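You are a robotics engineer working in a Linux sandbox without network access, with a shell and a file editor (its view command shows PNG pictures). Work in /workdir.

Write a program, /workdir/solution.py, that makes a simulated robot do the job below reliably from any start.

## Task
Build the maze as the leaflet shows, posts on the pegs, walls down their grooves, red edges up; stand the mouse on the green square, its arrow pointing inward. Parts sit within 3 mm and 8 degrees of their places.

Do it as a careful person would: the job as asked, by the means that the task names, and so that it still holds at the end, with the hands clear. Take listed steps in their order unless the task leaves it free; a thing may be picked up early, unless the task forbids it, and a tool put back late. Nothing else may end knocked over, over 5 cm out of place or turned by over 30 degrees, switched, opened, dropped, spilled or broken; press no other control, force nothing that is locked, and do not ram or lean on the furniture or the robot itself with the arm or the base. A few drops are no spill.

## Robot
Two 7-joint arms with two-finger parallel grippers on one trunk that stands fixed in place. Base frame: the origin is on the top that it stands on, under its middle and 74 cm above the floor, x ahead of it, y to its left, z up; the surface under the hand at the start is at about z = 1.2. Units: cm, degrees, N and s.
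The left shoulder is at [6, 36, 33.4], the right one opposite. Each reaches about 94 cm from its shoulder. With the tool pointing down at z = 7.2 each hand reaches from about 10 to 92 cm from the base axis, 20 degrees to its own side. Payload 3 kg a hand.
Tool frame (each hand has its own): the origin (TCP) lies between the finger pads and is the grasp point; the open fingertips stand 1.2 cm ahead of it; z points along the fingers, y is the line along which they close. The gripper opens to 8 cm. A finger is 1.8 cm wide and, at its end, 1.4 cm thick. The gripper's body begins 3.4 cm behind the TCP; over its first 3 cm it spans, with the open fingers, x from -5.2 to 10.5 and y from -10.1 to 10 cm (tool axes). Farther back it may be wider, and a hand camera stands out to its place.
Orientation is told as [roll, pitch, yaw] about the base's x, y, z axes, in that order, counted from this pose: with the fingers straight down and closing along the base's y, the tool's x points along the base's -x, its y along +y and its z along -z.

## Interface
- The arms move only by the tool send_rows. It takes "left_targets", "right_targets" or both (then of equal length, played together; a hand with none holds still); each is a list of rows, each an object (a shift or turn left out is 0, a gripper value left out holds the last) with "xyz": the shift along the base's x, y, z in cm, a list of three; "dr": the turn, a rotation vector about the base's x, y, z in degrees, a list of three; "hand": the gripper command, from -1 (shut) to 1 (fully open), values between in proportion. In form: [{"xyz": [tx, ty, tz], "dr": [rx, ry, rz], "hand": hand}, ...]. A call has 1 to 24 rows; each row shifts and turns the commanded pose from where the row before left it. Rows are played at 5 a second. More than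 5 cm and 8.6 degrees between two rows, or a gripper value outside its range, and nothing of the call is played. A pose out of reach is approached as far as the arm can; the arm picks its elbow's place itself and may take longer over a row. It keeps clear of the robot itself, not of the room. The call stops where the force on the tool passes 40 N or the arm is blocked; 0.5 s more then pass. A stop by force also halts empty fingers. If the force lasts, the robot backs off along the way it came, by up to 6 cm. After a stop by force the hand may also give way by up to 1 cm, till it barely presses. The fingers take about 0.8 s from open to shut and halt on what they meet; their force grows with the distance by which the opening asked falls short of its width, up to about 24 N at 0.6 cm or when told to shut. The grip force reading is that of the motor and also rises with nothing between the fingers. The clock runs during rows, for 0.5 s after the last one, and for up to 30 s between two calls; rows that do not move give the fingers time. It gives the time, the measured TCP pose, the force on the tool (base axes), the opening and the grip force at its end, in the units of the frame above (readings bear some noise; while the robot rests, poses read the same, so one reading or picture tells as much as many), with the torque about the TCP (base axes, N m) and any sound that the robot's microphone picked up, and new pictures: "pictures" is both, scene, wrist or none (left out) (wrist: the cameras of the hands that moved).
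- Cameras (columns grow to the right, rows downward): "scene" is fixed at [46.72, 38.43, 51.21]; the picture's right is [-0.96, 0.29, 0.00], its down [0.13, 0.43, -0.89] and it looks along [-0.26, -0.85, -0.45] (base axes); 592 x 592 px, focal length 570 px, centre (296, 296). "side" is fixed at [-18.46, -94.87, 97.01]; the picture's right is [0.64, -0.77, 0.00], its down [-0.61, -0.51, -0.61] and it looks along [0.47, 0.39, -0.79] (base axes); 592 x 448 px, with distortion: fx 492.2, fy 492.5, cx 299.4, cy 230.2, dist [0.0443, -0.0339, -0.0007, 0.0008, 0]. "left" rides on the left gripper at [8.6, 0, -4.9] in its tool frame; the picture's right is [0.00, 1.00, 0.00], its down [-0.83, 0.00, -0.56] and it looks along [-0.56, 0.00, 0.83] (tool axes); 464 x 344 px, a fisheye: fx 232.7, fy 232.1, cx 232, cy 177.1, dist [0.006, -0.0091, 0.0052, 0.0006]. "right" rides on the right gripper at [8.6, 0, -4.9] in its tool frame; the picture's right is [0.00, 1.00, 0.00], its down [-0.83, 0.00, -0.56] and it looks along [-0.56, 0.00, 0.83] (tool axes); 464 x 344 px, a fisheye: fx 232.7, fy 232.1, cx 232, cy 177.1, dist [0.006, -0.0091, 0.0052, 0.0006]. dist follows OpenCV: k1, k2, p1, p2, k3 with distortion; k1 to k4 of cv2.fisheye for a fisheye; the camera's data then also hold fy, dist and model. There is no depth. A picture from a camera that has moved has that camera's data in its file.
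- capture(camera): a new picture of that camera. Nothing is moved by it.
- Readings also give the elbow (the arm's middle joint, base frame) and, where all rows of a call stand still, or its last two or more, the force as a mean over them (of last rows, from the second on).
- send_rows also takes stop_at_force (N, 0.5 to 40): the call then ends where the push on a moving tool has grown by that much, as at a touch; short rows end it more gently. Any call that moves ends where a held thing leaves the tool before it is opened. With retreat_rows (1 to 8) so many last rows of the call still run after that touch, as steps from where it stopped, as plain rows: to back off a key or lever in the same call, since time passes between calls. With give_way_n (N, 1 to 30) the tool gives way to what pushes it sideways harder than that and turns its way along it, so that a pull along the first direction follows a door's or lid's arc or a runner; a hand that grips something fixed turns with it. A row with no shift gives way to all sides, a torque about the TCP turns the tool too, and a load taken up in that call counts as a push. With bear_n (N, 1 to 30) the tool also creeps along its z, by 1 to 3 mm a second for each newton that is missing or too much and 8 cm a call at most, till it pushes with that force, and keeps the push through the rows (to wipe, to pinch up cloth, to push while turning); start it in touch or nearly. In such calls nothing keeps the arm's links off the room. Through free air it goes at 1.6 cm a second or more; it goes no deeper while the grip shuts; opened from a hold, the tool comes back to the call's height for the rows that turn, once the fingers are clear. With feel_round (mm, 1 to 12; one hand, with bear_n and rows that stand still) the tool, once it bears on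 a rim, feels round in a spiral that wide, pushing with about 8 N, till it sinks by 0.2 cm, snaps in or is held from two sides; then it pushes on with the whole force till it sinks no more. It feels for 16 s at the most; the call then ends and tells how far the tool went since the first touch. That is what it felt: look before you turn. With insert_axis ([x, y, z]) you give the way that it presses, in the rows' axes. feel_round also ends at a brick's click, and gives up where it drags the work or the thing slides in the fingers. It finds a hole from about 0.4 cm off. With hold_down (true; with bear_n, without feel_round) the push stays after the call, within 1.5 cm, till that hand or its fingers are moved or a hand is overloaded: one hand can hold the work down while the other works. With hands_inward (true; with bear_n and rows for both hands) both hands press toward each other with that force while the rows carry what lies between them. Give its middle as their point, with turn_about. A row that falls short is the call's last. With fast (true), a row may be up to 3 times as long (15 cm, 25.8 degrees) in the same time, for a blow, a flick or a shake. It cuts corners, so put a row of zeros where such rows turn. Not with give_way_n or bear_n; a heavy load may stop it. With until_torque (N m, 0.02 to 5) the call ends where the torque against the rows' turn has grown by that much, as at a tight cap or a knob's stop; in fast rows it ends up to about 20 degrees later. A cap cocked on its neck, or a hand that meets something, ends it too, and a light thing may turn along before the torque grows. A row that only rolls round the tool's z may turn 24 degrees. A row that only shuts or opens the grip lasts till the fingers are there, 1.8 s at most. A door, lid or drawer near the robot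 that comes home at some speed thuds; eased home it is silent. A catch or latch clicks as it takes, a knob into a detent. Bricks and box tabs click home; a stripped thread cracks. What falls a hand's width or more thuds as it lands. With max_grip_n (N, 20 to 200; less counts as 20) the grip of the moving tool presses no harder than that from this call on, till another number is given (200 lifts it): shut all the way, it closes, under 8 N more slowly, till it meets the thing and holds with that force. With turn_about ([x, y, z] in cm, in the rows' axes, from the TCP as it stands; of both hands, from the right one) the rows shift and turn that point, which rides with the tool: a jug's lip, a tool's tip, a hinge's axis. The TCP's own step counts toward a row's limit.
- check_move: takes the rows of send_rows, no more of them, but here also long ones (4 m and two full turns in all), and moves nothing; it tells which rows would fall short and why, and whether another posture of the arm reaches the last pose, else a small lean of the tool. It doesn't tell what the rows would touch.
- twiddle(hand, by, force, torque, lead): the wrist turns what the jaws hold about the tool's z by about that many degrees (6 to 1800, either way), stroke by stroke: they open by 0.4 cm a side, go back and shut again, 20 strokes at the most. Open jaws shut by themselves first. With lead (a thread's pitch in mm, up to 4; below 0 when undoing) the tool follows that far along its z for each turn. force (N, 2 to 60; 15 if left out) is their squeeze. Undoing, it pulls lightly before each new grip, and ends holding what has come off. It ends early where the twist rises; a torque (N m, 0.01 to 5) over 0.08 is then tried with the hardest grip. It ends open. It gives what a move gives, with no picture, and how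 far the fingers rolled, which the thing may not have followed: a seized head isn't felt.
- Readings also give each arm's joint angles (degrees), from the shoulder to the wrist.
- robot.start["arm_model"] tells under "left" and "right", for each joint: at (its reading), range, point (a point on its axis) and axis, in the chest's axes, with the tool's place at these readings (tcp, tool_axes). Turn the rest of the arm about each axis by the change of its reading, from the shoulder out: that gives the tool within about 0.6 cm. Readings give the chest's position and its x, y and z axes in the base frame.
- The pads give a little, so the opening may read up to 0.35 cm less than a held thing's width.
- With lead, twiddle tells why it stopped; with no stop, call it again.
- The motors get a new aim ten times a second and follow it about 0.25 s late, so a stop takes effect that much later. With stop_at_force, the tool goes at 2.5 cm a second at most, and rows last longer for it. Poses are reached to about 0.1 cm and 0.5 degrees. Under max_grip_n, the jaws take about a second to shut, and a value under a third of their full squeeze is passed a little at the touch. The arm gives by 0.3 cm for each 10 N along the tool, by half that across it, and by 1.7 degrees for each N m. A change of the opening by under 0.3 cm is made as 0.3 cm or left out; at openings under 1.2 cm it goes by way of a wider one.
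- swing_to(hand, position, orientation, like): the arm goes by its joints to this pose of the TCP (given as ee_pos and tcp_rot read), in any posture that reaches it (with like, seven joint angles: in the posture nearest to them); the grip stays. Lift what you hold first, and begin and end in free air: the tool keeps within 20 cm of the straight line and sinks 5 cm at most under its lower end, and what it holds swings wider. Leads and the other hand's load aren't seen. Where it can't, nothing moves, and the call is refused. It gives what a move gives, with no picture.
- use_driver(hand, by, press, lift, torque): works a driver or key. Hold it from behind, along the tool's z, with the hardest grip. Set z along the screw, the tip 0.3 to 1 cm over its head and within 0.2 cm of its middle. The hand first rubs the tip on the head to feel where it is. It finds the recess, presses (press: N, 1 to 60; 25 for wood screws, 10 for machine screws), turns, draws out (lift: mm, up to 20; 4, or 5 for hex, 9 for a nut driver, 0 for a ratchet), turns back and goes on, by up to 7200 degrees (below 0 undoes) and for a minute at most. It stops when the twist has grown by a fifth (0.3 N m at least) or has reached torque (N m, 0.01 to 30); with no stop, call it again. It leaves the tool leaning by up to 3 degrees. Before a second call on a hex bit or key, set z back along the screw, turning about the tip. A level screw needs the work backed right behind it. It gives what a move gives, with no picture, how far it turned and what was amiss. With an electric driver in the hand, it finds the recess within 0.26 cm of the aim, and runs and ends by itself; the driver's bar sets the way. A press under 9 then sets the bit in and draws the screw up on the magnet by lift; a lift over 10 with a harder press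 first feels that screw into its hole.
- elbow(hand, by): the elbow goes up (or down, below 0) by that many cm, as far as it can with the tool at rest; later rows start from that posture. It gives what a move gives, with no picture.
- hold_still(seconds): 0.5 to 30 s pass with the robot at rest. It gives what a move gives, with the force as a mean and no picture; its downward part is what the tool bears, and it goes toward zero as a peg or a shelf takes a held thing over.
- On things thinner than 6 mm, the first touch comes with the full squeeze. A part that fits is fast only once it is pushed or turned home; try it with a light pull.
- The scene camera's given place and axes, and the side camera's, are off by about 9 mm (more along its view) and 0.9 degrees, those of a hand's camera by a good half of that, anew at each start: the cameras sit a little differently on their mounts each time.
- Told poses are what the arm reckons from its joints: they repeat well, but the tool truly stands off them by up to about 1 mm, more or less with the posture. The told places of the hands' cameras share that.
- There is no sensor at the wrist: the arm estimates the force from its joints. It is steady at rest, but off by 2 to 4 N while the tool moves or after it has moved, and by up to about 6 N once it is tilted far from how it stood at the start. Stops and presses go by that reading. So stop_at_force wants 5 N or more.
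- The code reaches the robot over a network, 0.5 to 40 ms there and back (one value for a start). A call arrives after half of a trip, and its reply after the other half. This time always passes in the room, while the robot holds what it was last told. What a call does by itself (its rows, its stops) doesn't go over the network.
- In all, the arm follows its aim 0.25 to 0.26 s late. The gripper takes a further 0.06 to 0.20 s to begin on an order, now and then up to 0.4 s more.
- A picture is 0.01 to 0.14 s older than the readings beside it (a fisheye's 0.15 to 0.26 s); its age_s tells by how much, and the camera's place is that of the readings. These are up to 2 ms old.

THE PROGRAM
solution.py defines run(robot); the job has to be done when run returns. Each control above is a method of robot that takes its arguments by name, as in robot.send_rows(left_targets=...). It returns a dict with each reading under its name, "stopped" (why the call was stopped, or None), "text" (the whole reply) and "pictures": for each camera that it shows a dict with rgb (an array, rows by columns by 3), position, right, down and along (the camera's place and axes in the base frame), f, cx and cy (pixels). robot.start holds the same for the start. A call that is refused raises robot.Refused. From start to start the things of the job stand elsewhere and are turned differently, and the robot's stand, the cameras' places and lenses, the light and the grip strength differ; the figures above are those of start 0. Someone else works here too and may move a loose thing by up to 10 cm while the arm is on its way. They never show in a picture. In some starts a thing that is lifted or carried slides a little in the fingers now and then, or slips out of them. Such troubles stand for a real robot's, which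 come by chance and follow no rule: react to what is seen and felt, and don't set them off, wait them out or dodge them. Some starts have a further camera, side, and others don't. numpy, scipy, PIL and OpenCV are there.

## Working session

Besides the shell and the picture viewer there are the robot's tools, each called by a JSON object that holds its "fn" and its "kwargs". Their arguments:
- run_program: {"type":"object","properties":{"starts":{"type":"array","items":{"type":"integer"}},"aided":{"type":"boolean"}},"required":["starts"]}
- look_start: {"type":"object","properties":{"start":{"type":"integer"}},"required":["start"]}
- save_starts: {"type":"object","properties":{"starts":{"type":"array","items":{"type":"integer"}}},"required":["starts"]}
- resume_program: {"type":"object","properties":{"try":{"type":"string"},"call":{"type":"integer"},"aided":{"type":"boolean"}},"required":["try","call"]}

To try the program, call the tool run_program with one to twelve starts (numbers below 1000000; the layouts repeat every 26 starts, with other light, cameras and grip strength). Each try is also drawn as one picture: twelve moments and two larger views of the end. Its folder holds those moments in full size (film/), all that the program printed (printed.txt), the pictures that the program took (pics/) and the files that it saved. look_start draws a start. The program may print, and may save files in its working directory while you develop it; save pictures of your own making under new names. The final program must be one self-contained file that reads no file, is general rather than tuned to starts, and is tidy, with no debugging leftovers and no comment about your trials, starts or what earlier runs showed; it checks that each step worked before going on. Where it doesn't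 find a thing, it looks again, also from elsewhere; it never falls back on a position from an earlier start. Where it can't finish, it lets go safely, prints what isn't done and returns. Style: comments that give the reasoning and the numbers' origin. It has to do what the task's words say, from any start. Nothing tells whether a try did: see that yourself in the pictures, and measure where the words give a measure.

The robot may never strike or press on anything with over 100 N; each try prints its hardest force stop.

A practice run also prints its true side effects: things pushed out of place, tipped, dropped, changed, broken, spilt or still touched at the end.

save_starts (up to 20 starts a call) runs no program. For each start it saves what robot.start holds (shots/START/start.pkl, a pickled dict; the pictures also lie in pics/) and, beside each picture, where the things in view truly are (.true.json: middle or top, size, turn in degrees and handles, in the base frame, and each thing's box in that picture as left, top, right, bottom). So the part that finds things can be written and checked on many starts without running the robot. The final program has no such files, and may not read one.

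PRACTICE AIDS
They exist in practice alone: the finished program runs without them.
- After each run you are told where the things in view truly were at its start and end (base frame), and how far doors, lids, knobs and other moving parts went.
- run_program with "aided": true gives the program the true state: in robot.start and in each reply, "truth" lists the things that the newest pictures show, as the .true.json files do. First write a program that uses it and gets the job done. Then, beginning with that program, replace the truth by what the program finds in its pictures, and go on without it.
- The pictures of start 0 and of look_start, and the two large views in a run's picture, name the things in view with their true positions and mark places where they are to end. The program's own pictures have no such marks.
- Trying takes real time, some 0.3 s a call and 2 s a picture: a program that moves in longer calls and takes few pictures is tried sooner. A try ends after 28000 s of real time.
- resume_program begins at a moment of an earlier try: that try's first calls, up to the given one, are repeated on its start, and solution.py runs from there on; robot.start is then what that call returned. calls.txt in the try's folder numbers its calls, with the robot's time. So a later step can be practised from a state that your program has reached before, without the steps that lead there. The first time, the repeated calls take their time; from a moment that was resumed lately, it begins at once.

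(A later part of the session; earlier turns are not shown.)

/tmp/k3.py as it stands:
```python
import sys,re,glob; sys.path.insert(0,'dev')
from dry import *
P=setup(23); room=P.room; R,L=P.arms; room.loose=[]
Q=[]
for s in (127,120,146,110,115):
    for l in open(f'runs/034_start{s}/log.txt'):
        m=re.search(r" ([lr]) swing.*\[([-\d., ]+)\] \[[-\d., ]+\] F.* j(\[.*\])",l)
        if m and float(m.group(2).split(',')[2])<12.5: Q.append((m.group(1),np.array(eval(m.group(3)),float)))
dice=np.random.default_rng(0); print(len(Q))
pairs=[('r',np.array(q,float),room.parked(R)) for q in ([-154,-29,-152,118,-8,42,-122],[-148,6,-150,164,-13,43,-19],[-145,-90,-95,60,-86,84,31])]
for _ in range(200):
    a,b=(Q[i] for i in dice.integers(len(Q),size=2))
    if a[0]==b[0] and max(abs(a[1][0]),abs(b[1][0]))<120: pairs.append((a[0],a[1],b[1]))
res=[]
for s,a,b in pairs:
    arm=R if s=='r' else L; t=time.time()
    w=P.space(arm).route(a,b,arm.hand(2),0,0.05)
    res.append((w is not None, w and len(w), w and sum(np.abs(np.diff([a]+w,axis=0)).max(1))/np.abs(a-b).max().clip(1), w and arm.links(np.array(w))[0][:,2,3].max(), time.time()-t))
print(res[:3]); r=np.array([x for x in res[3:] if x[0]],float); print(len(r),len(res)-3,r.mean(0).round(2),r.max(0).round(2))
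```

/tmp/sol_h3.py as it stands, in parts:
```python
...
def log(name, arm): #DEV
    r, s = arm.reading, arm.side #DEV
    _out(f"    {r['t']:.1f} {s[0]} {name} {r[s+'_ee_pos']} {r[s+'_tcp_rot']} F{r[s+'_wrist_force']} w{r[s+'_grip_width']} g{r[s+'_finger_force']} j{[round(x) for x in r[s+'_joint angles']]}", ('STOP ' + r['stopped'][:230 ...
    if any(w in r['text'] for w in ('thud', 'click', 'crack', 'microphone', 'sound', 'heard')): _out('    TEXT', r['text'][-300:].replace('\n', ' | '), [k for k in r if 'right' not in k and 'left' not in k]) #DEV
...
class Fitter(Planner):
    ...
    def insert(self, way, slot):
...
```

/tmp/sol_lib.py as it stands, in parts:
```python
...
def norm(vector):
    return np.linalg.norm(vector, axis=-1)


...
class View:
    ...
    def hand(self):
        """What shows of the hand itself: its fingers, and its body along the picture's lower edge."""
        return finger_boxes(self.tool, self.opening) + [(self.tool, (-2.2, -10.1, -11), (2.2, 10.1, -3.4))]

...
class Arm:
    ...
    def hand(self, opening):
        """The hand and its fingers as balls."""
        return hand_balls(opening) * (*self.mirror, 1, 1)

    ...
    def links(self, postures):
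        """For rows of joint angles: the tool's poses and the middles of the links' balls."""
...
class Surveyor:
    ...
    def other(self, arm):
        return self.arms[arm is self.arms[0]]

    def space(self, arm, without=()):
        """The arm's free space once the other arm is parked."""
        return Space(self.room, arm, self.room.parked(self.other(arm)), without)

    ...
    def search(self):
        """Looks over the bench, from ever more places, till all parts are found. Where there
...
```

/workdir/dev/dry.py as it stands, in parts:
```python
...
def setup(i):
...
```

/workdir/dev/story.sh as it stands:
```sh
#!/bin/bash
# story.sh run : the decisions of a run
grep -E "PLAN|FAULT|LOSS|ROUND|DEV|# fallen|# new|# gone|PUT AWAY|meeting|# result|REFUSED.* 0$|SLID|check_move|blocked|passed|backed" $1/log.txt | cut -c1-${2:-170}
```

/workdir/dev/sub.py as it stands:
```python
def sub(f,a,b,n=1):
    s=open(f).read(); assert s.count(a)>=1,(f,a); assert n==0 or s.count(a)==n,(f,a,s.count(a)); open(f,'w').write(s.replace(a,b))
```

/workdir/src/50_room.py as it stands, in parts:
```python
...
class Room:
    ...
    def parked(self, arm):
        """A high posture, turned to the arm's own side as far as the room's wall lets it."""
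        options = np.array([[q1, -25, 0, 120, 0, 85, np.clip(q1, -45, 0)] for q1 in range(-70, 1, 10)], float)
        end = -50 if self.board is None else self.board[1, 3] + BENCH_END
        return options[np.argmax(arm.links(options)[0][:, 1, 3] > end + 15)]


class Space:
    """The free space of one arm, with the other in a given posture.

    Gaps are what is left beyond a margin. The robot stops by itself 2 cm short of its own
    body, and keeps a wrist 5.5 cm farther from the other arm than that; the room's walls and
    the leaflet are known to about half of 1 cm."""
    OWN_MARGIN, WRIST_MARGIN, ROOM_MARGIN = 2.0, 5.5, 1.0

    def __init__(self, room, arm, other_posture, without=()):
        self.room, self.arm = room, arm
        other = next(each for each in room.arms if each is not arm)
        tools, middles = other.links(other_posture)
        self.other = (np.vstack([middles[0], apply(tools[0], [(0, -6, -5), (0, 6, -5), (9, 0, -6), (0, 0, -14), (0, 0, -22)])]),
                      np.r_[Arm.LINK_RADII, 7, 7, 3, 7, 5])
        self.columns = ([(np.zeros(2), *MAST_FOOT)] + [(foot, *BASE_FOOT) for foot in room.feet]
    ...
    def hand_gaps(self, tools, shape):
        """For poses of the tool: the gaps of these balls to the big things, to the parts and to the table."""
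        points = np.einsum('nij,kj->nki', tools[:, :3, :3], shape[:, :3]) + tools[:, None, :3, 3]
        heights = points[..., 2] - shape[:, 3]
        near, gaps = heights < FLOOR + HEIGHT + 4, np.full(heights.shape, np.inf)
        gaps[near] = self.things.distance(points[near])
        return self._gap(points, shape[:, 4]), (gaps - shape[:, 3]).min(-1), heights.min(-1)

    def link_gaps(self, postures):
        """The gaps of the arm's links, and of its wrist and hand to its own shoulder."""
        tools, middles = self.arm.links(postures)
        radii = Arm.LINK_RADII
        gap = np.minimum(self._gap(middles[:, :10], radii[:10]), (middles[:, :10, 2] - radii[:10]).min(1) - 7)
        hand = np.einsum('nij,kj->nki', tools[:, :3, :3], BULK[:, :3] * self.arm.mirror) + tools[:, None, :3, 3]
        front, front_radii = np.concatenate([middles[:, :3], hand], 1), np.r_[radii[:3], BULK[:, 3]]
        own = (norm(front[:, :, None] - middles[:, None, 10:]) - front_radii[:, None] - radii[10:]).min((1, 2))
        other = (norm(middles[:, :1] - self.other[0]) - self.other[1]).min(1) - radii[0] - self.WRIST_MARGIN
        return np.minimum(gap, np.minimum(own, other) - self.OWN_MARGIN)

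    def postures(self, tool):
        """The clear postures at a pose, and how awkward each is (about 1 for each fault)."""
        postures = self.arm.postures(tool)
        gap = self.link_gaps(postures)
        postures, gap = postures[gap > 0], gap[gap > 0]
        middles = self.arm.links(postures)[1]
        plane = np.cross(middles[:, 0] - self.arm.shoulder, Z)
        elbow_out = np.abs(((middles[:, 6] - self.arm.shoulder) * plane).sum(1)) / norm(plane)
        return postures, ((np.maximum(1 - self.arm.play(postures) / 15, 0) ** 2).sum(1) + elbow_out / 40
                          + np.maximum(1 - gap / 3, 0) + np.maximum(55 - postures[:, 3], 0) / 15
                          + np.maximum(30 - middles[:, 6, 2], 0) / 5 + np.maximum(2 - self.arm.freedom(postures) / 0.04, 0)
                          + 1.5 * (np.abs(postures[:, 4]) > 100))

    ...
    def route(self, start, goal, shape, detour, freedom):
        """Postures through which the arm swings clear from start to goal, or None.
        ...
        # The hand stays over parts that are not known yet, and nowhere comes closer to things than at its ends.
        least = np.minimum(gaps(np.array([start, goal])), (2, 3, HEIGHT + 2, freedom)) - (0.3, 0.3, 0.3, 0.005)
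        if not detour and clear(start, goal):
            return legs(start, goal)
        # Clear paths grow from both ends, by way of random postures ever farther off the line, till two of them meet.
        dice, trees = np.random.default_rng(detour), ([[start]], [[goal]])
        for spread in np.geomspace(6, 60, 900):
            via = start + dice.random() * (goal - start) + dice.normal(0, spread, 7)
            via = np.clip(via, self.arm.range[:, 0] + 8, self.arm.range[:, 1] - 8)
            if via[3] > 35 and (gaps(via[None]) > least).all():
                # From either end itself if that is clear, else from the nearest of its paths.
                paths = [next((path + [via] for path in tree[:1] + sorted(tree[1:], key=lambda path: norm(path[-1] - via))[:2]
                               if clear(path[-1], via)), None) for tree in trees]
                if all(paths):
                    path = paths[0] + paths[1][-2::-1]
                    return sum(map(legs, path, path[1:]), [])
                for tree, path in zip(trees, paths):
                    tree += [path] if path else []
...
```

```bash
cd /workdir; export OMP_NUM_THREADS=1; cat >> /tmp/k3.py <<'EOF'
EOF
cat > /tmp/k4.py <<'EOF'
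import sys,re,glob; sys.path.insert(0,'dev')
from dry import *
P=setup(23); room=P.room; R,L=P.arms; room.loose=[]
sp=P.space(R); shape=R.hand(2); goal=room.parked(R); print(goal)
for q in ([-154,-29,-152,118,-8,42,-122],[-148,6,-150,164,-13,43,-19]):
    q=np.array(q,float)
    for seed in (0,1,2):
        t=time.time(); w=sp.route(q,goal,shape,seed,0); print(w and np.round(w).astype(int).tolist(),time.time()-t)
    line=np.linspace(q,goal,12); tools=R.links(line)[0]
    print(tools[:,:3,3].round(),np.array(sp.hand_gaps(tools,shape)).round(1),sp.link_gaps(line).round(1),sep='\n')
EOF
timeout 280 python /tmp/k4.py
```

```text
[-10. -25.   0. 120.   0.  85. -10.]
None 8.739474058151245
None 7.486438751220703
[[-155, 12, -154, 93, -8, 55, -160], [-156, 52, -156, 68, -8, 68, -199], [-88, 4, -140, 40, -29, 39, -93], [-88, -2, -115, 64, -27, 68, -91], [-88, -7, -90, 88, -25, 98, -90], [-84, -30, -102, 126, -39, 49, -75], [-63, -60, -73, 97, -17, 25, -80], [-43, -89, -45, 68, 4, 0, -85], [-46, -64, -11, 89, 2, 27, -64], [-48, -39, 24, 111, 0, 54, -42], [-20, -40, 7, 109, -14, 80, -37], [-10, -25, 0, 120, 0, 85, -10]] 7.615851640701294
[[ 39.  11.  11.]
 [ 14.  21.  14.]
 [-13.  18.  19.]
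 [-34.   4.  25.]
 [-47. -18.  30.]
 [-48. -43.  36.]
 [-38. -65.  40.]
 [-20. -79.  45.]
 [  3. -84.  48.]
 [ 24. -78.  50.]
 [ 40. -63.  50.]
 [ 47. -43.  50.]]
[[  9.1  -1.9   1.8  15.1  28.2  11.1 -11.1 -27.  -34.3 -30.1 -16.3   3.4]
 [  inf   inf   inf   inf   inf   inf   inf   inf   inf   inf   inf   inf]
 [  9.5  13.1  17.8  23.1  28.7  34.   38.9  43.   46.   48.   48.8  48.5]]
[ 11.8   3.2  -2.   -3.8   4.9   8.9  -4.1 -15.8 -19.7 -16.8  -5.7  11. ]
None 8.848647832870483
None 7.808199405670166
None 7.996085166931152
[[ 22. -13.  11.]
 [ 10.  -7.  11.]
 [ -5.  -8.  11.]
 [-18. -15.  12.]
 [-27. -28.  14.]
 [-30. -45.  17.]
 [-24. -61.  21.]
 [-11. -74.  26.]
 [  7. -79.  32.]
 [ 26. -74.  38.]
 [ 40. -62.  44.]
 [ 47. -43.  50.]]
[[  7.1   0.2  -6.    4.9  14.9   2.3 -12.8 -26.3 -31.2 -26.6 -15.3   3.4]
 [  inf   inf   inf   inf   inf   inf   inf   inf   inf   inf   inf   inf]
 [  9.1   9.1   9.5  10.5  12.3  15.3  19.4  24.5  30.4  36.7  43.   48.5]]
[  8.5   0.2  -0.9  11.4  13.9   2.9 -11.1 -19.9 -22.  -17.8  -5.9  11. ]
```

```bash
cd /workdir; export OMP_NUM_THREADS=1; cat > /tmp/e4.py <<'EOF'
import sys; sys.path.insert(0,'dev')
from sub import sub
f='src/50_room.py'
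sub(f,'''            via = np.clip(via, self.arm.range[:, 0] + 8, self.arm.range[:, 1] - 8)
''','''            if spread > 25 and dice.random() < 0.3:
                via[[1, 3]] = 0, 45  # stretched upward, the arm can turn any way
            via = np.clip(via, self.arm.range[:, 0] + 8, self.arm.range[:, 1] - 8)
''')
sub(f,'''    body, and keeps a wrist 5.5 cm farther from the other arm than that; the room's walls and
    the leaflet are known to about half of 1 cm."""
    OWN_MARGIN, WRIST_MARGIN, ROOM_MARGIN = 2.0, 5.5, 1.0''','''    body, and keeps a wrist's two balls yet farther from the other arm (felt out with check_move);
    the room's walls and the leaflet are known to about half of 1 cm."""
    OWN_MARGIN, WRIST_MARGINS, ROOM_MARGIN = 2.0, (5.5, 2.3), 1.0''')
sub(f,'''        other = (norm(middles[:, :1] - self.other[0]) - self.other[1]).min(1) - radii[0] - self.WRIST_MARGIN
''','''        other = ((norm(middles[:, :2, None] - self.other[0]) - self.other[1]).min(2) - radii[:2] - self.WRIST_MARGINS).min(1)
''')
sub(f,'''        postures = self.arm.postures(tool)
        gap = self.link_gaps(postures)
''','''        postures = self.arm.postures(tool)
        # Each has a twin with joints 1 and 3 half a turn round. From the more wound-up of the two there is hardly a way back.
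        postures = postures[np.abs(postures[:, [0, 2]]).sum(1) < 190]
        gap = self.link_gaps(postures)
''')
EOF
python /tmp/e4.py; timeout 280 python /tmp/k4.py | grep -E "^(None|\[\[-1)" | cut -c1-400; timeout 200 python /tmp/k3.py
```

```text
[[-150, -42, -156, 56, -8, 100, -113], [-130, 0, -134, 45, 24, 71, -103], [-117, 0, -142, 45, 41, 34, -95], [-101, 0, -128, 45, -11, -7, -101], [-112, 0, -75, 45, 21, 0, -125], [-101, -30, -46, 79, 35, -5, -76], [-91, -60, -17, 113, 49, -10, -27], [-29, -68, -3, 113, -37, 21, -62], [-14, -37, 5, 111, -13, 80, -17], [-10, -25, 0, 120, 0, 85, -10]] 8.349602699279785
[[-155, -14, -150, 82, -15, 34, -101], [-156, 0, -149, 45, -22, 26, -81], [-129, 0, -112, 45, 21, 33, -53], [-62, 0, -129, 45, -43, 41, -59], [-34, 0, -136, 45, -30, 74, -55], [-41, -91, -101, 64, -4, 22, -49], [-63, -70, -108, 47, -103, 46, -14], [-55, -72, -52, 72, -78, 49, -23], [-46, -74, 4, 96, -52, 52, -33], [-25, -13, 32, 83, -32, 80, -19], [-10, -25, 0, 120, 0, 85, -10]] 6.727729797363281
[[-155, -14, -128, 82, 1, 53, -126], [-156, 0, -104, 45, 11, 63, -131], [-130, 0, -117, 45, 18, 12, -134], [-106, 0, -69, 45, 18, 26, -132], [-79, -4, -90, 83, -21, 60, -97], [-80, 0, -103, 85, -9, 115, -102], [-81, 5, -116, 87, 3, 171, -107], [-139, 21, -75, 128, -35, 150, 2], [-121, -20, -54, 133, -44, 128, 6], [-103, -60, -32, 137, -52, 106, 10], [-120, -55, 2, 96, -33, 99, 3], [-137, -51, 37, 
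None 10.999330759048462
None 9.600178003311157
None 9.926712036132812
203
[(False, None, None, None, 8.072075843811035), (False, None, None, None, 7.195729494094849), (True, 6, np.float64(1.8344428183375985), np.float64(108.91324744274607), 4.279702186584473)]
99 99 [ 1.    1.76  1.04 14.75  0.18] [ 1.    6.    1.92 45.36  6.37]
```

```bash
cd /workdir; bash dev/story.sh runs/034_start106 200 | grep -v "# new" | awk 'NR>22' | cut -c1-175 | head -70
```

```text
  # PLAN ('wall', (2, 2), (3, 2)) right wall [45.9 -1.2  1.8] ([0.0, 0.0, 2.8], [0.0, 1.0, 0.0], 0, 0, 0) 0.52 direct short 0.0
  # result ('wall', (2, 2), (3, 2)) [ 0.04  0.03 -0.   -0.06  0.09 -0.14] 0.85 True
  # PLAN ('wall', (3, 2), (3, 3)) right wall [29.6  3.1  1.8] ([0.0, 0.0, 2.8], [0.0, 1.0, 0.0], 0, 0, 0) 0.41 direct short 0.0
  # result ('wall', (3, 2), (3, 3)) [ 0.09  0.03  0.   -0.05  0.13 -0.15] 0.88 True
  # PLAN ('wall', (3, 1), (4, 1)) right wall [ 27.7 -63.5   1.8] ([0.0, 0.0, 2.8], [0.0, 1.0, 0.0], 24, 0, 0) 1.86 direct short 0.0
  # result ('wall', (3, 1), (4, 1)) [ 0.05  0.02  0.   -0.04  0.06 -0.01] 0.88 True
  # PLAN ('wall', (1, 0), (1, 1)) right wall [16.7  7.8  1.8] ([0.0, 0.0, 2.8], [0.0, 1.0, 0.0], 24, 0, 0) 1.42 direct short 0.0
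  # held [ 0.67  0.17 -1.25 -0.01 -8.96 -0.09] 0.22 0.94 SLID
  # result ('wall', (1, 0), (1, 1)) [-0.04  0.01 -0.42 -0.29 -1.69  0.18] 0.56 False
  # FAULT the fingers met something on their way down
  # FAULT the fingers met something on their way down
  # PLAN ('wall', (1, 0), (1, 1)) left wall [ 26.7 -18.9   2.6] ([0.0, 0.0, 2.8], [0.0, 1.0, 0.0], 0, 0, 0) 1.57 direct short 0.0
  # FAULT the fingers met something on their way down to a wall
  # PLAN ('wall', (1, 0), (1, 1)) left wall [ 26.7 -19.    2.6] ([0.0, 0.0, 2.8], [0.0, 1.0, 0.0], 0, 0, 0) 0.17 direct short 0.0
  # gone wall [ 26.7 -19.    2.6]
  # FAULT a wall is no longer where it was
  # fallen wall [ 26.23 -18.9    4.99] [0.5  0.02 0.86] area 9.1 shares [0.71, 0.21, 0.48, 0.24]
  # PLAN ('wall', (1, 0), (1, 1)) left wall [ 26.2 -18.9   5. ] ([4.6, 0.0, 2.4], [0.0, -1.0, 0.0], 0, 0, 0) 3.95 relay
  # LOSS a wall slipped out of the fingers [  25.3  -19.     9.6  -47.6    0.2 -173.2]
  # fallen wall [ 24.5  -19.11   5.47] [-0.79  0.    0.61] area 8.1 shares [0.48, 0.18, 0.34, 0.18]
  # PLAN ('wall', (1, 0), (1, 1)) left wall [ 24.5 -19.1   5.5] ([-4.3, 0.0, 1.8], [0.0, 0.0, 1.0], -16, 0, 0) 2.87 relay
  # PUT AWAY left wall
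  # meeting cost 2.866468141842351
  # held [-0.01  0.08  0.01 -0.04 -0.02 -1.69] 0.26 0.47 SLID
  # PUT AWAY right wall
  # PLAN ('wall', (1, 0), (1, 1)) right wall [44.4 15.4  1.8] ([0.0, 0.0, 2.8], [0.0, 1.0, 0.0], -10, 0, 0) 1.64 direct short 0.0
  # result ('wall', (1, 0), (1, 1)) [-0.02  0.   -0.    0.    0.    0.13] 0.79 True
  # PLAN ('wall', (1, 1), (1, 2)) right wall [ 40.2 -56.6   1.8] ([0.0, 0.0, 2.8], [0.0, 1.0, 0.0], 0, 0, 0) 0.6 direct short 0.0
  # result ('wall', (1, 1), (1, 2)) [-0.07 -0.   -0.01  0.01  0.03 -0.02] 0.85 True
  # PLAN ('wall', (2, 0), (3, 0)) right wall [ 17.3 -31.3   1.8] ([4.4, 0.0, 2.9], [0.0, 1.0, 0.0], 48, 0, 3) 4.1 relay
  # PUT AWAY right wall
  # held [-0.4   0.23 -0.29 -0.05  7.67 -0.56] 0.62 0.85 SLID
  # PLAN ('wall', (2, 0), (3, 0)) right wall [ 36.4 -72.6   1.8] ([3.9, 0.0, 3.0], [0.0, 1.0, 0.0], 60, 0, 0) 6.73 direct short 2.0
  # held [ 0.33  0.14 -0.82 -0.01 -5.24  0.06] 0.38 0.97 SLID
  # result ('wall', (2, 0), (3, 0)) [-0.    0.01  1.34 -0.34 -0.66  1.53] 0.5 False
  # FAULT the fingers met something on their way down
  # result ('wall', (2, 0), (3, 0)) [-0.01 -0.    3.67  0.03 -0.36  0.88] 0.33 False
  # gone wall [ 22.  -33.4   4.3]
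  # REFUSED swing right [-85.0, 18.0, 110.0, 167.0, 130.0, -24.0, 34.0] [-89.0, 20.0, 115.0, 167.0, 138.0, -29.0, 36.0] [ 24.8 -32.5  12.7] [   0.   -0. -150.] 0
  # fallen wall [ 22.02 -32.67   5.04] [-0.52 -0.02  0.85] area 6.1 shares [0.4, 0.23, 0.6, 0.26]
  # PLAN ('wall', (2, 0), (3, 0)) right wall [ 22.  -32.7   5. ] ([-4.8, 0.0, 2.7], [0.0, -1.0, 0.0], 36, 14, 0) 7.14 relay
  # PUT AWAY right wall
  # meeting cost 2.874022002728304
  # PUT AWAY left wall
  # PLAN ('wall', (2, 0), (3, 0)) right wall [36.4 15.4  1.8] ([3.9, 0.0, 3.0], [0.0, 1.0, 0.0], 60, 0, 0) 7.33 direct short 2.0
  # result ('wall', (2, 0), (3, 0)) [ 0.03 -0.01 -0.2   0.09  0.18  0.24] 0.88 False
  # PLAN ('wall', (3, 0), (4, 0)) right wall [ 8.7 -8.2  1.8] ([3.0, 0.0, 2.8], [0.0, 1.0, 0.0], 36, 0, 0) 5.7 direct short 1.4
  # result ('wall', (3, 0), (4, 0)) [ 0.01  0.01 -0.   -0.19  1.46  0.27] 0.91 False
  # PLAN ('wall', (1, 0), (2, 0)) right wall [ 12.9 -47.9   1.8] ([0.0, 0.0, 2.8], [0.0, 1.0, 0.0], 36, 0, -27) 5.15 relay
  # PUT AWAY right wall
  # PLAN ('wall', (1, 0), (2, 0)) left wall [36.4 15.4  1.8] ([0.0, 0.0, 2.8], [0.0, 1.0, 0.0], -10, 0, 0) 1.32 direct short 0.0
  # result ('wall', (1, 0), (2, 0)) [ 0.08  0.02  0.   -0.05  0.14  0.34] 0.85 True
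  # PLAN ('mouse', (0.5, 0.5)) right mouse [ 10.7 -61.8   1.1] ([-1.5, 0.0, 2.1], [-1.0, 0.0, 0.0], 0, 0, 0) 3.53 direct short 0.0
    1122.5 r rows [10.58, -61.65, 2.1] [-0.1, 0.1, 34.7] F[0.4, -2.7, 1.0] w2.24 g19.4 j[15, 43, -63, 166, 102, 38, -179] STOP stopped in row 1 (right hand): the force on the 
  # result ('mouse', (0.5, 0.5)) [ 0.01 -0.   -0.    0.01 -0.    0.47] 0.87 True
```

```bash
cd /workdir; python - <<'EOF'
import sys; sys.path.insert(0,'dev')
from sub import sub
sub('src/50_room.py','''            if spread > 25 and dice.random() < 0.3:
                via[[1, 3]] = 0, 45  # stretched upward, the arm can turn any way
''','')
EOF
show(){ awk -v p="$2" 'index($0,p){c++} c=='$3'{print; n++; if(n>'$4') exit}' runs/034_start$1/log.txt | grep -v -E "# (view|sight|  seen|again)" | sed -E 's/ g[0-9.]+ j\[[^]]*\]//; s/stopped in row/row/; s/the force on the tool changed by as much as was asked.*//' | cut -c1-150; }; show 106 "PLAN ('wall', (1, 0), (1, 1))" 1 60; echo; show 106 "PLAN ('wall', (2, 0), (3, 0))" 2 60
```

```text
  # PLAN ('wall', (1, 0), (1, 1)) right wall [16.7  7.8  1.8] ([0.0, 0.0, 2.8], [0.0, 1.0, 0.0], 24, 0, 0) 1.42 direct short 0.0
    453.1 r rows [31.58, -43.06, 9.48] [0.1, 24.3, -89.7] F[2.1, 0.9, -0.9] w1.95 
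    454.9 r swing(8) [40.55, -16.14, 12.04] [5.1, 12.7, -59.8] F[0.4, -1.5, 0.6] w1.95 
    456.6 r swing(0) [16.62, 7.82, 9.32] [0.0, 23.7, -30.5] F[0.2, 0.0, -0.5] w1.95 
    458.7 r rows [16.95, 7.75, 5.99] [-0.1, 24.0, -30.5] F[1.1, -1.3, -0.6] w1.95 
    460.7 r rows [16.94, 7.74, 2.85] [0.0, 23.9, -30.5] F[0.9, -0.7, -1.0] w1.95 
    462.0 r rows [16.94, 7.74, 2.85] [0.0, 23.9, -30.5] F[0.8, -0.4, -0.9] w0.95 
    463.6 r rows [16.86, 7.76, 9.24] [0.0, 24.3, -30.6] F[1.4, 0.7, -0.8] w1.01 
    464.8 r swing(3) [26.92, -0.98, 12.82] [4.9, 10.8, -14.8] F[-0.1, -1.1, -0.2] w0.91 
    466.4 r swing(0) [26.8, -19.01, 10.53] [0.1, 24.1, -0.2] F[0.7, -0.4, -0.3] w0.91 
  # held [ 0.67  0.17 -1.25 -0.01 -8.96 -0.09] 0.22 0.94 SLID
    468.7 r rows [26.86, -19.0, 10.61] [-0.1, 33.1, 0.6] F[0.7, -1.2, -1.6] w0.91 
  # held [ 0.01  0.03 -0.05  0.    0.   -0.06] 0.83 0.79 
    470.9 r rows [26.79, -19.05, 9.47] [-0.1, 33.1, 0.2] F[1.2, -1.2, -1.9] w0.91 
    471.6 r rows [26.82, -19.07, 9.31] [0.5, 32.9, 0.5] F[1.5, 0.0, -1.3] w0.91 
    472.4 r rows [26.76, -18.96, 9.3] [-0.1, 33.0, 0.1] F[2.2, 0.3, -0.8] w0.91 
    473.1 r rows [26.86, -19.01, 9.29] [-0.1, 33.0, 0.1] F[1.7, -0.2, -1.2] w0.91 
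    474.9 r rows [26.8, -19.06, 8.58] [-0.1, 33.0, 0.2] F[1.2, -0.7, -1.6] w0.91 
  # held [-0.01  0.03 -0.04  0.    0.   -0.06] 0.78 0.83 
  # engaged? [-0.04 -0.04  3.18 -0.13  0.05  0.01]
    478.7 r rows [26.98, -19.03, 7.76] [-0.1, 33.3, 0.2] F[1.3, -0.1, -1.9] w0.91 STOP row 10 (right hand): 
    479.8 r rows [26.91, -19.02, 7.74] [-0.3, 32.8, 0.1] F[1.1, 1.0, -1.5] w0.91 STOP row 3 (right hand): 
  # seated [0.076 0.005 2.339]
    480.8 r rows [26.84, -19.01, 7.72] [0.1, 32.8, 0.2] F[1.0, 0.7, -2.2] w1.61 
    482.1 r rows [26.8, -19.03, 13.21] [0.1, 32.7, 0.2] F[0.0, -0.1, -1.6] w1.61 
  # result ('wall', (1, 0), (1, 1)) [-0.04  0.01 -0.42 -0.29 -1.69  0.18] 0.56 False
    485.3 r rows [26.82, -19.04, 13.24] [0.1, 32.8, 0.2] F[0.5, -0.9, -1.4] w0.0 
    486.4 r swing(1) [28.82, -19.16, 12.69] [0.3, 20.0, 30.2] F[1.8, -0.8, -1.2] w0.0 
    489.5 r rows [28.75, -19.13, 7.4] [-0.1, 19.9, 29.9] F[2.4, -0.9, 0.1] w0.0 STOP row 6 (right hand): 
  # FAULT the fingers met something on their way down
    490.4 r rows [28.76, -19.17, 9.29] [-0.1, 19.7, 29.9] F[1.5, -1.8, -0.8] w0.0 
    491.9 r rows [28.78, -19.18, 9.29] [-0.1, 19.8, 29.9] F[1.5, -1.5, -1.3] w0.0 
    493.4 r swing(0) [28.76, -18.73, 12.76] [0.0, 20.0, -30.3] F[1.5, -1.0, -1.2] w0.0 
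    496.5 r rows [28.83, -18.77, 7.34] [-0.1, 20.0, -30.0] F[1.9, 0.1, 0.2] w0.0 STOP row 6 (right hand): 
  # FAULT the fingers met something on their way down
    497.4 r rows [28.78, -18.72, 9.3] [-0.1, 19.9, -30.0] F[0.8, -1.2, -1.7] w0.0 

  # PLAN ('wall', (2, 0), (3, 0)) right wall [ 36.4 -72.6   1.8] ([3.9, 0.0, 3.0], [0.0, 1.0, 0.0], 60, 0, 0) 6.73 direct short 2.0
    792.5 r rows [40.76, -72.71, 9.15] [-0.2, 40.7, 0.6] F[1.2, 0.4, -2.3] w2.02 
    793.9 r swing(1) [44.21, -72.56, 9.47] [0.1, 59.8, 0.1] F[1.7, 1.5, -1.9] w2.02 
    796.0 r rows [42.08, -72.67, 6.32] [0.0, 60.2, -0.3] F[1.9, 2.1, -0.9] w2.02 
    798.2 r rows [40.1, -72.67, 2.9] [0.2, 60.2, -0.1] F[1.3, 0.3, -2.2] w2.02 
    799.5 r rows [40.1, -72.67, 2.9] [0.2, 60.2, -0.1] F[1.3, 0.3, -2.0] w0.94 
    801.3 r rows [43.96, -72.63, 9.56] [0.0, 60.0, -0.2] F[0.5, 1.5, -3.2] w0.94 
    803.2 r swing(2) [44.24, -47.9, 15.01] [11.2, 47.3, 13.4] F[1.7, 0.7, -2.9] w0.94 
    805.2 r swing(5) [21.99, -29.54, 10.71] [0.3, 60.0, 90.3] F[1.3, -1.5, -1.0] w0.94 
  # held [ 0.33  0.14 -0.82 -0.01 -5.24  0.06] 0.38 0.97 SLID
    807.4 r rows [22.07, -29.31, 9.92] [-0.8, 65.2, 89.6] F[-0.7, -2.0, -1.3] w0.94 
  # held [ 0.01  0.01  0.03 -0.    0.02  0.08] 0.96 0.97 
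    809.5 r rows [22.1, -29.42, 8.72] [0.6, 65.3, 90.1] F[0.1, -1.0, -0.3] w0.94 
    810.3 r rows [22.11, -29.4, 8.47] [0.1, 64.9, 90.2] F[-0.5, -1.8, -0.2] w0.94 
    812.0 r rows [22.08, -29.38, 7.71] [0.2, 64.9, 90.2] F[-1.8, -2.9, 0.5] w0.94 
  # held [ 0.04 -0.02  0.02  0.    0.02  0.17] 0.94 0.94 
  # engaged? [ 0.07  0.01  3.1   0.06 -0.23  0.09]
    814.5 r rows [22.08, -29.37, 7.71] [0.2, 64.8, 90.1] F[-1.7, -2.9, 0.8] w0.94 STOP row 3 (right hand): 
  # seated [-0.008  0.059  3.113]
    816.0 r rows [22.15, -29.36, 7.71] [0.2, 64.8, 90.1] F[-0.9, -2.7, -0.7] w1.62 
    817.3 r rows [22.11, -29.4, 13.24] [0.2, 64.8, 90.2] F[0.9, -1.5, -0.5] w1.62 
  # result ('wall', (2, 0), (3, 0)) [-0.    0.01  1.34 -0.34 -0.66  1.53] 0.5 False
    820.3 r rows [22.13, -29.39, 13.21] [0.1, 64.9, 90.1] F[0.6, -1.5, -0.4] w0.0 
    822.0 r swing(0) [22.05, -33.46, 14.18] [0.3, 40.1, -0.3] F[0.9, 1.6, -0.3] w0.0 
    825.0 r rows [22.03, -33.39, 8.85] [0.0, 39.9, 0.3] F[2.2, -1.8, 0.0] w0.0 STOP row 6 (right hand): 
  # FAULT the fingers met something on their way down
    826.9 l rows [20.27, 75.34, 49.64] [0.1, 0.0, 25.0] F[-1.0, 0.6, -0.8] w0.0 
    829.3 r swing(0) [26.85, -72.28, 49.65] [0.3, -0.2, -14.8] F[0.5, -2.4, -1.2] w0.0 
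    832.4 l swing(4) [63.49, 35.47, 40.53] [-16.8, 3.2, 21.4] F[-1.8, 0.5, -1.1] w0.0 
    835.6 l swing(0) [22.08, -33.37, 14.11] [0.0, 40.0, 30.1] F[-0.7, 0.0, -1.2] w0.0 
    838.4 l rows [22.04, -33.36, 8.52] [0.0, 40.0, 30.1] F[-0.9, -0.9, 1.1] w0.0 
    840.2 l rows [22.03, -33.43, 8.47] [0.1, 40.0, 30.2] F[-1.6, -0.7, 0.7] w0.0 STOP row 7 (left hand): 
    842.1 l rows [21.96, -33.35, 12.08] [0.0, 40.0, 30.1] F[-2.0, -0.3, -2.9] w0.0 
  # result ('wall', (2, 0), (3, 0)) [-0.01 -0.    3.67  0.03 -0.36  0.88] 0.33 False
  # gone wall [ 22.  -33.4   4.3]
    845.9 l swing(2) [60.09, 2.25, 38.95] [-24.9, 5.0, -4.4] F[-1.3, -0.9, -2.3] w0.0 
    847.8 l swing(1) [57.02, 51.94, 44.6] [-8.4, -3.2, 9.1] F[-1.6, -0.1, -0.5] w0.0 
    849.5 l swing(2) [20.27, 75.35, 49.65] [0.1, -0.2, 25.1] F[-1.5, 0.5, -1.4] w0.0 
    851.5 r swing(1) [26.79, -32.78, 21.05] [0.3, 33.8, -0.1] F[0.8, -0.5, -1.9] w0.0 
    854.6 r swing(0) [27.04, -32.78, 12.05] [0.2, 33.9, -0.2] F[1.5, -0.1, -2.2] w0.0 
    858.3 r swing(9) [38.97, -28.27, 9.44] [11.5, 9.2, -72.6] F[0.4, -1.5, -0.2] w0.0 
  # REFUSED swing right [-46.0, 0.0, 68.0, 165.0, 72.0, 8.0, 25.0] [-89.0, 20.0, 115.0, 167.0, 138.0, -29.0, 36.0] [ 24.8 -32.5  12.7] [   0.   -0. -1
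```

```bash
cd /workdir; cat > dev/ins.py <<'EOF'
import sys,re,glob,collections
C=collections.Counter()
for d in sys.argv[1:]:
    cur=None
    def flush():
        if cur and cur['eng']:
            plain=len(cur['eng'])==1 and not cur['slid'] and cur['seat'] is not None and cur['seat']<cur['short']+0.45
            C[cur['kind'],'plain' if plain else 'other']+=1
            if not plain: print(d[-8:],cur['kind'],cur['grip'],'short',cur['short'],' '.join(cur['ev']),'seat',cur['seat'])
    for l in open(d+'/log.txt'):
        m=re.search(r"PLAN \('(\w+)'.*\(\[([-\d.]+),.*\], ([-\d]+), [-\d]+, [-\d]+\) [\d.]+ direct short ([\d.]+)",l)
        if 'PLAN' in l or 'PUT AWAY' in l: flush(); cur=None
        if m: cur=dict(kind=m.group(1),grip=(m.group(2),m.group(3)),short=float(m.group(4)),eng=[],slid=0,ev=[],seat=None)
        if not cur: continue
        v=re.search(r"\[([^\]]*)\]",l)
        if 'SLID' in l: cur['slid']+=1; x=v.group(1).split(); cur['ev'].append('SLID(%s,%s,%s)'%(x[0],x[2],x[4]))
        if 'engaged?' in l: x=v.group(1).split(); cur['eng'].append(x); cur['ev'].append('eng(%s,%s)'%(x[2],x[4]))
        if '# blocked' in l: cur['ev'].append('blk')
        if '# seated' in l: cur['seat']=float(v.group(1).split()[2])
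    flush()
print(C)
EOF
python dev/ins.py runs/023* runs/027* runs/034* | cut -c1-210
```

```text
_start71 wall ('0.0', '0') short 0.0 SLID(-0.32,-0.14,2.95) eng(2.93,2.48) seat -0.093
_start71 wall ('3.6', '48') short 2.0 SLID(-0.56,0.17,10.51) eng(3.230e+00,1.069e+01) eng(3.05,0.11) seat 2.307
start102 post ('0.0', '24') short 0.0 SLID(0.04,-1.13,-2.92) eng(1.72,-0.22) seat -0.024
_start78 wall ('0.0', '0') short 0.0 SLID(-0.12,-1.9,-0.9) eng(3.19,-0.05) seat 0.057
_start83 post ('0.0', '-10') short 0.0 SLID(0.18,-1.7,-0.68) eng(-0.02,-0.78) seat -0.027
_start86 post ('0.0', '-10') short 0.0 SLID(-0.15,-0.85,-0.85) eng(1.68,-0.16) seat 0.061
_start97 wall ('3.9', '60') short 2.0 SLID(-0.44,-0.34,5.72) eng(3.01,-0.16) seat 2.9
start106 post ('0.0', '0') short 0.0 SLID(0.11,-0.99,-0.62) blk eng(0.06,-0.61) seat 0.064
start106 wall ('0.0', '24') short 0.0 SLID(0.67,-1.25,-8.96) eng(3.18,0.05) seat 2.339
start106 wall ('3.9', '60') short 2.0 SLID(0.33,-0.82,-5.24) eng(3.1,-0.23) seat 3.113
start109 wall ('3.9', '60') short 2.0 eng(3.31,0.08) eng(3.06,-0.02) seat 2.348
start115 post ('0.0', '0') short 0.0 SLID(-0.21,-0.78,1.79) eng(1.7,0.39) seat -0.059
start115 wall ('0.0', '12') short 0.0 SLID(-0.3,-0.08,0.14) eng(3.01,0.13) seat -0.078
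start118 wall ('1.8', '12') short 0.0 eng(3.57,-0.1) eng(3.54,-0.19) eng(3.56,0.1) eng(3.51,0.01) eng(3.53,0.01) eng(3.51,-0.02) seat None
start120 wall ('3.9', '60') short 2.0 eng(3.07,0.04) seat 2.7
start121 post ('0.0', '12') short 0.0 SLID(-0.01,-1.48,-3.16) eng(1.74,0.05) seat -0.015
start121 post ('0.0', '0') short 0.0 SLID(0.01,-0.8,0.99) blk eng(-0.03,0.25) seat -0.029
start123 wall ('3.9', '60') short 2.0 SLID(-0.1,-0.45,-0.71) eng(3.11,-0.03) seat 2.269
start146 wall ('3.9', '60') short 2.0 SLID(-0.22,-0.46,-0.14) SLID(0.08,-0.29,-1.84) eng(2.83,-2.04) seat 2.972
_start45 wall ('1.8', '12') short 0.0 SLID(0.43,-2.34,-10.) eng(3.11,0.19) seat 0.018
Counter({('wall', 'plain'): 275, ('post', 'plain'): 185, ('wall', 'other'): 13, ('post', 'other'): 7})
```

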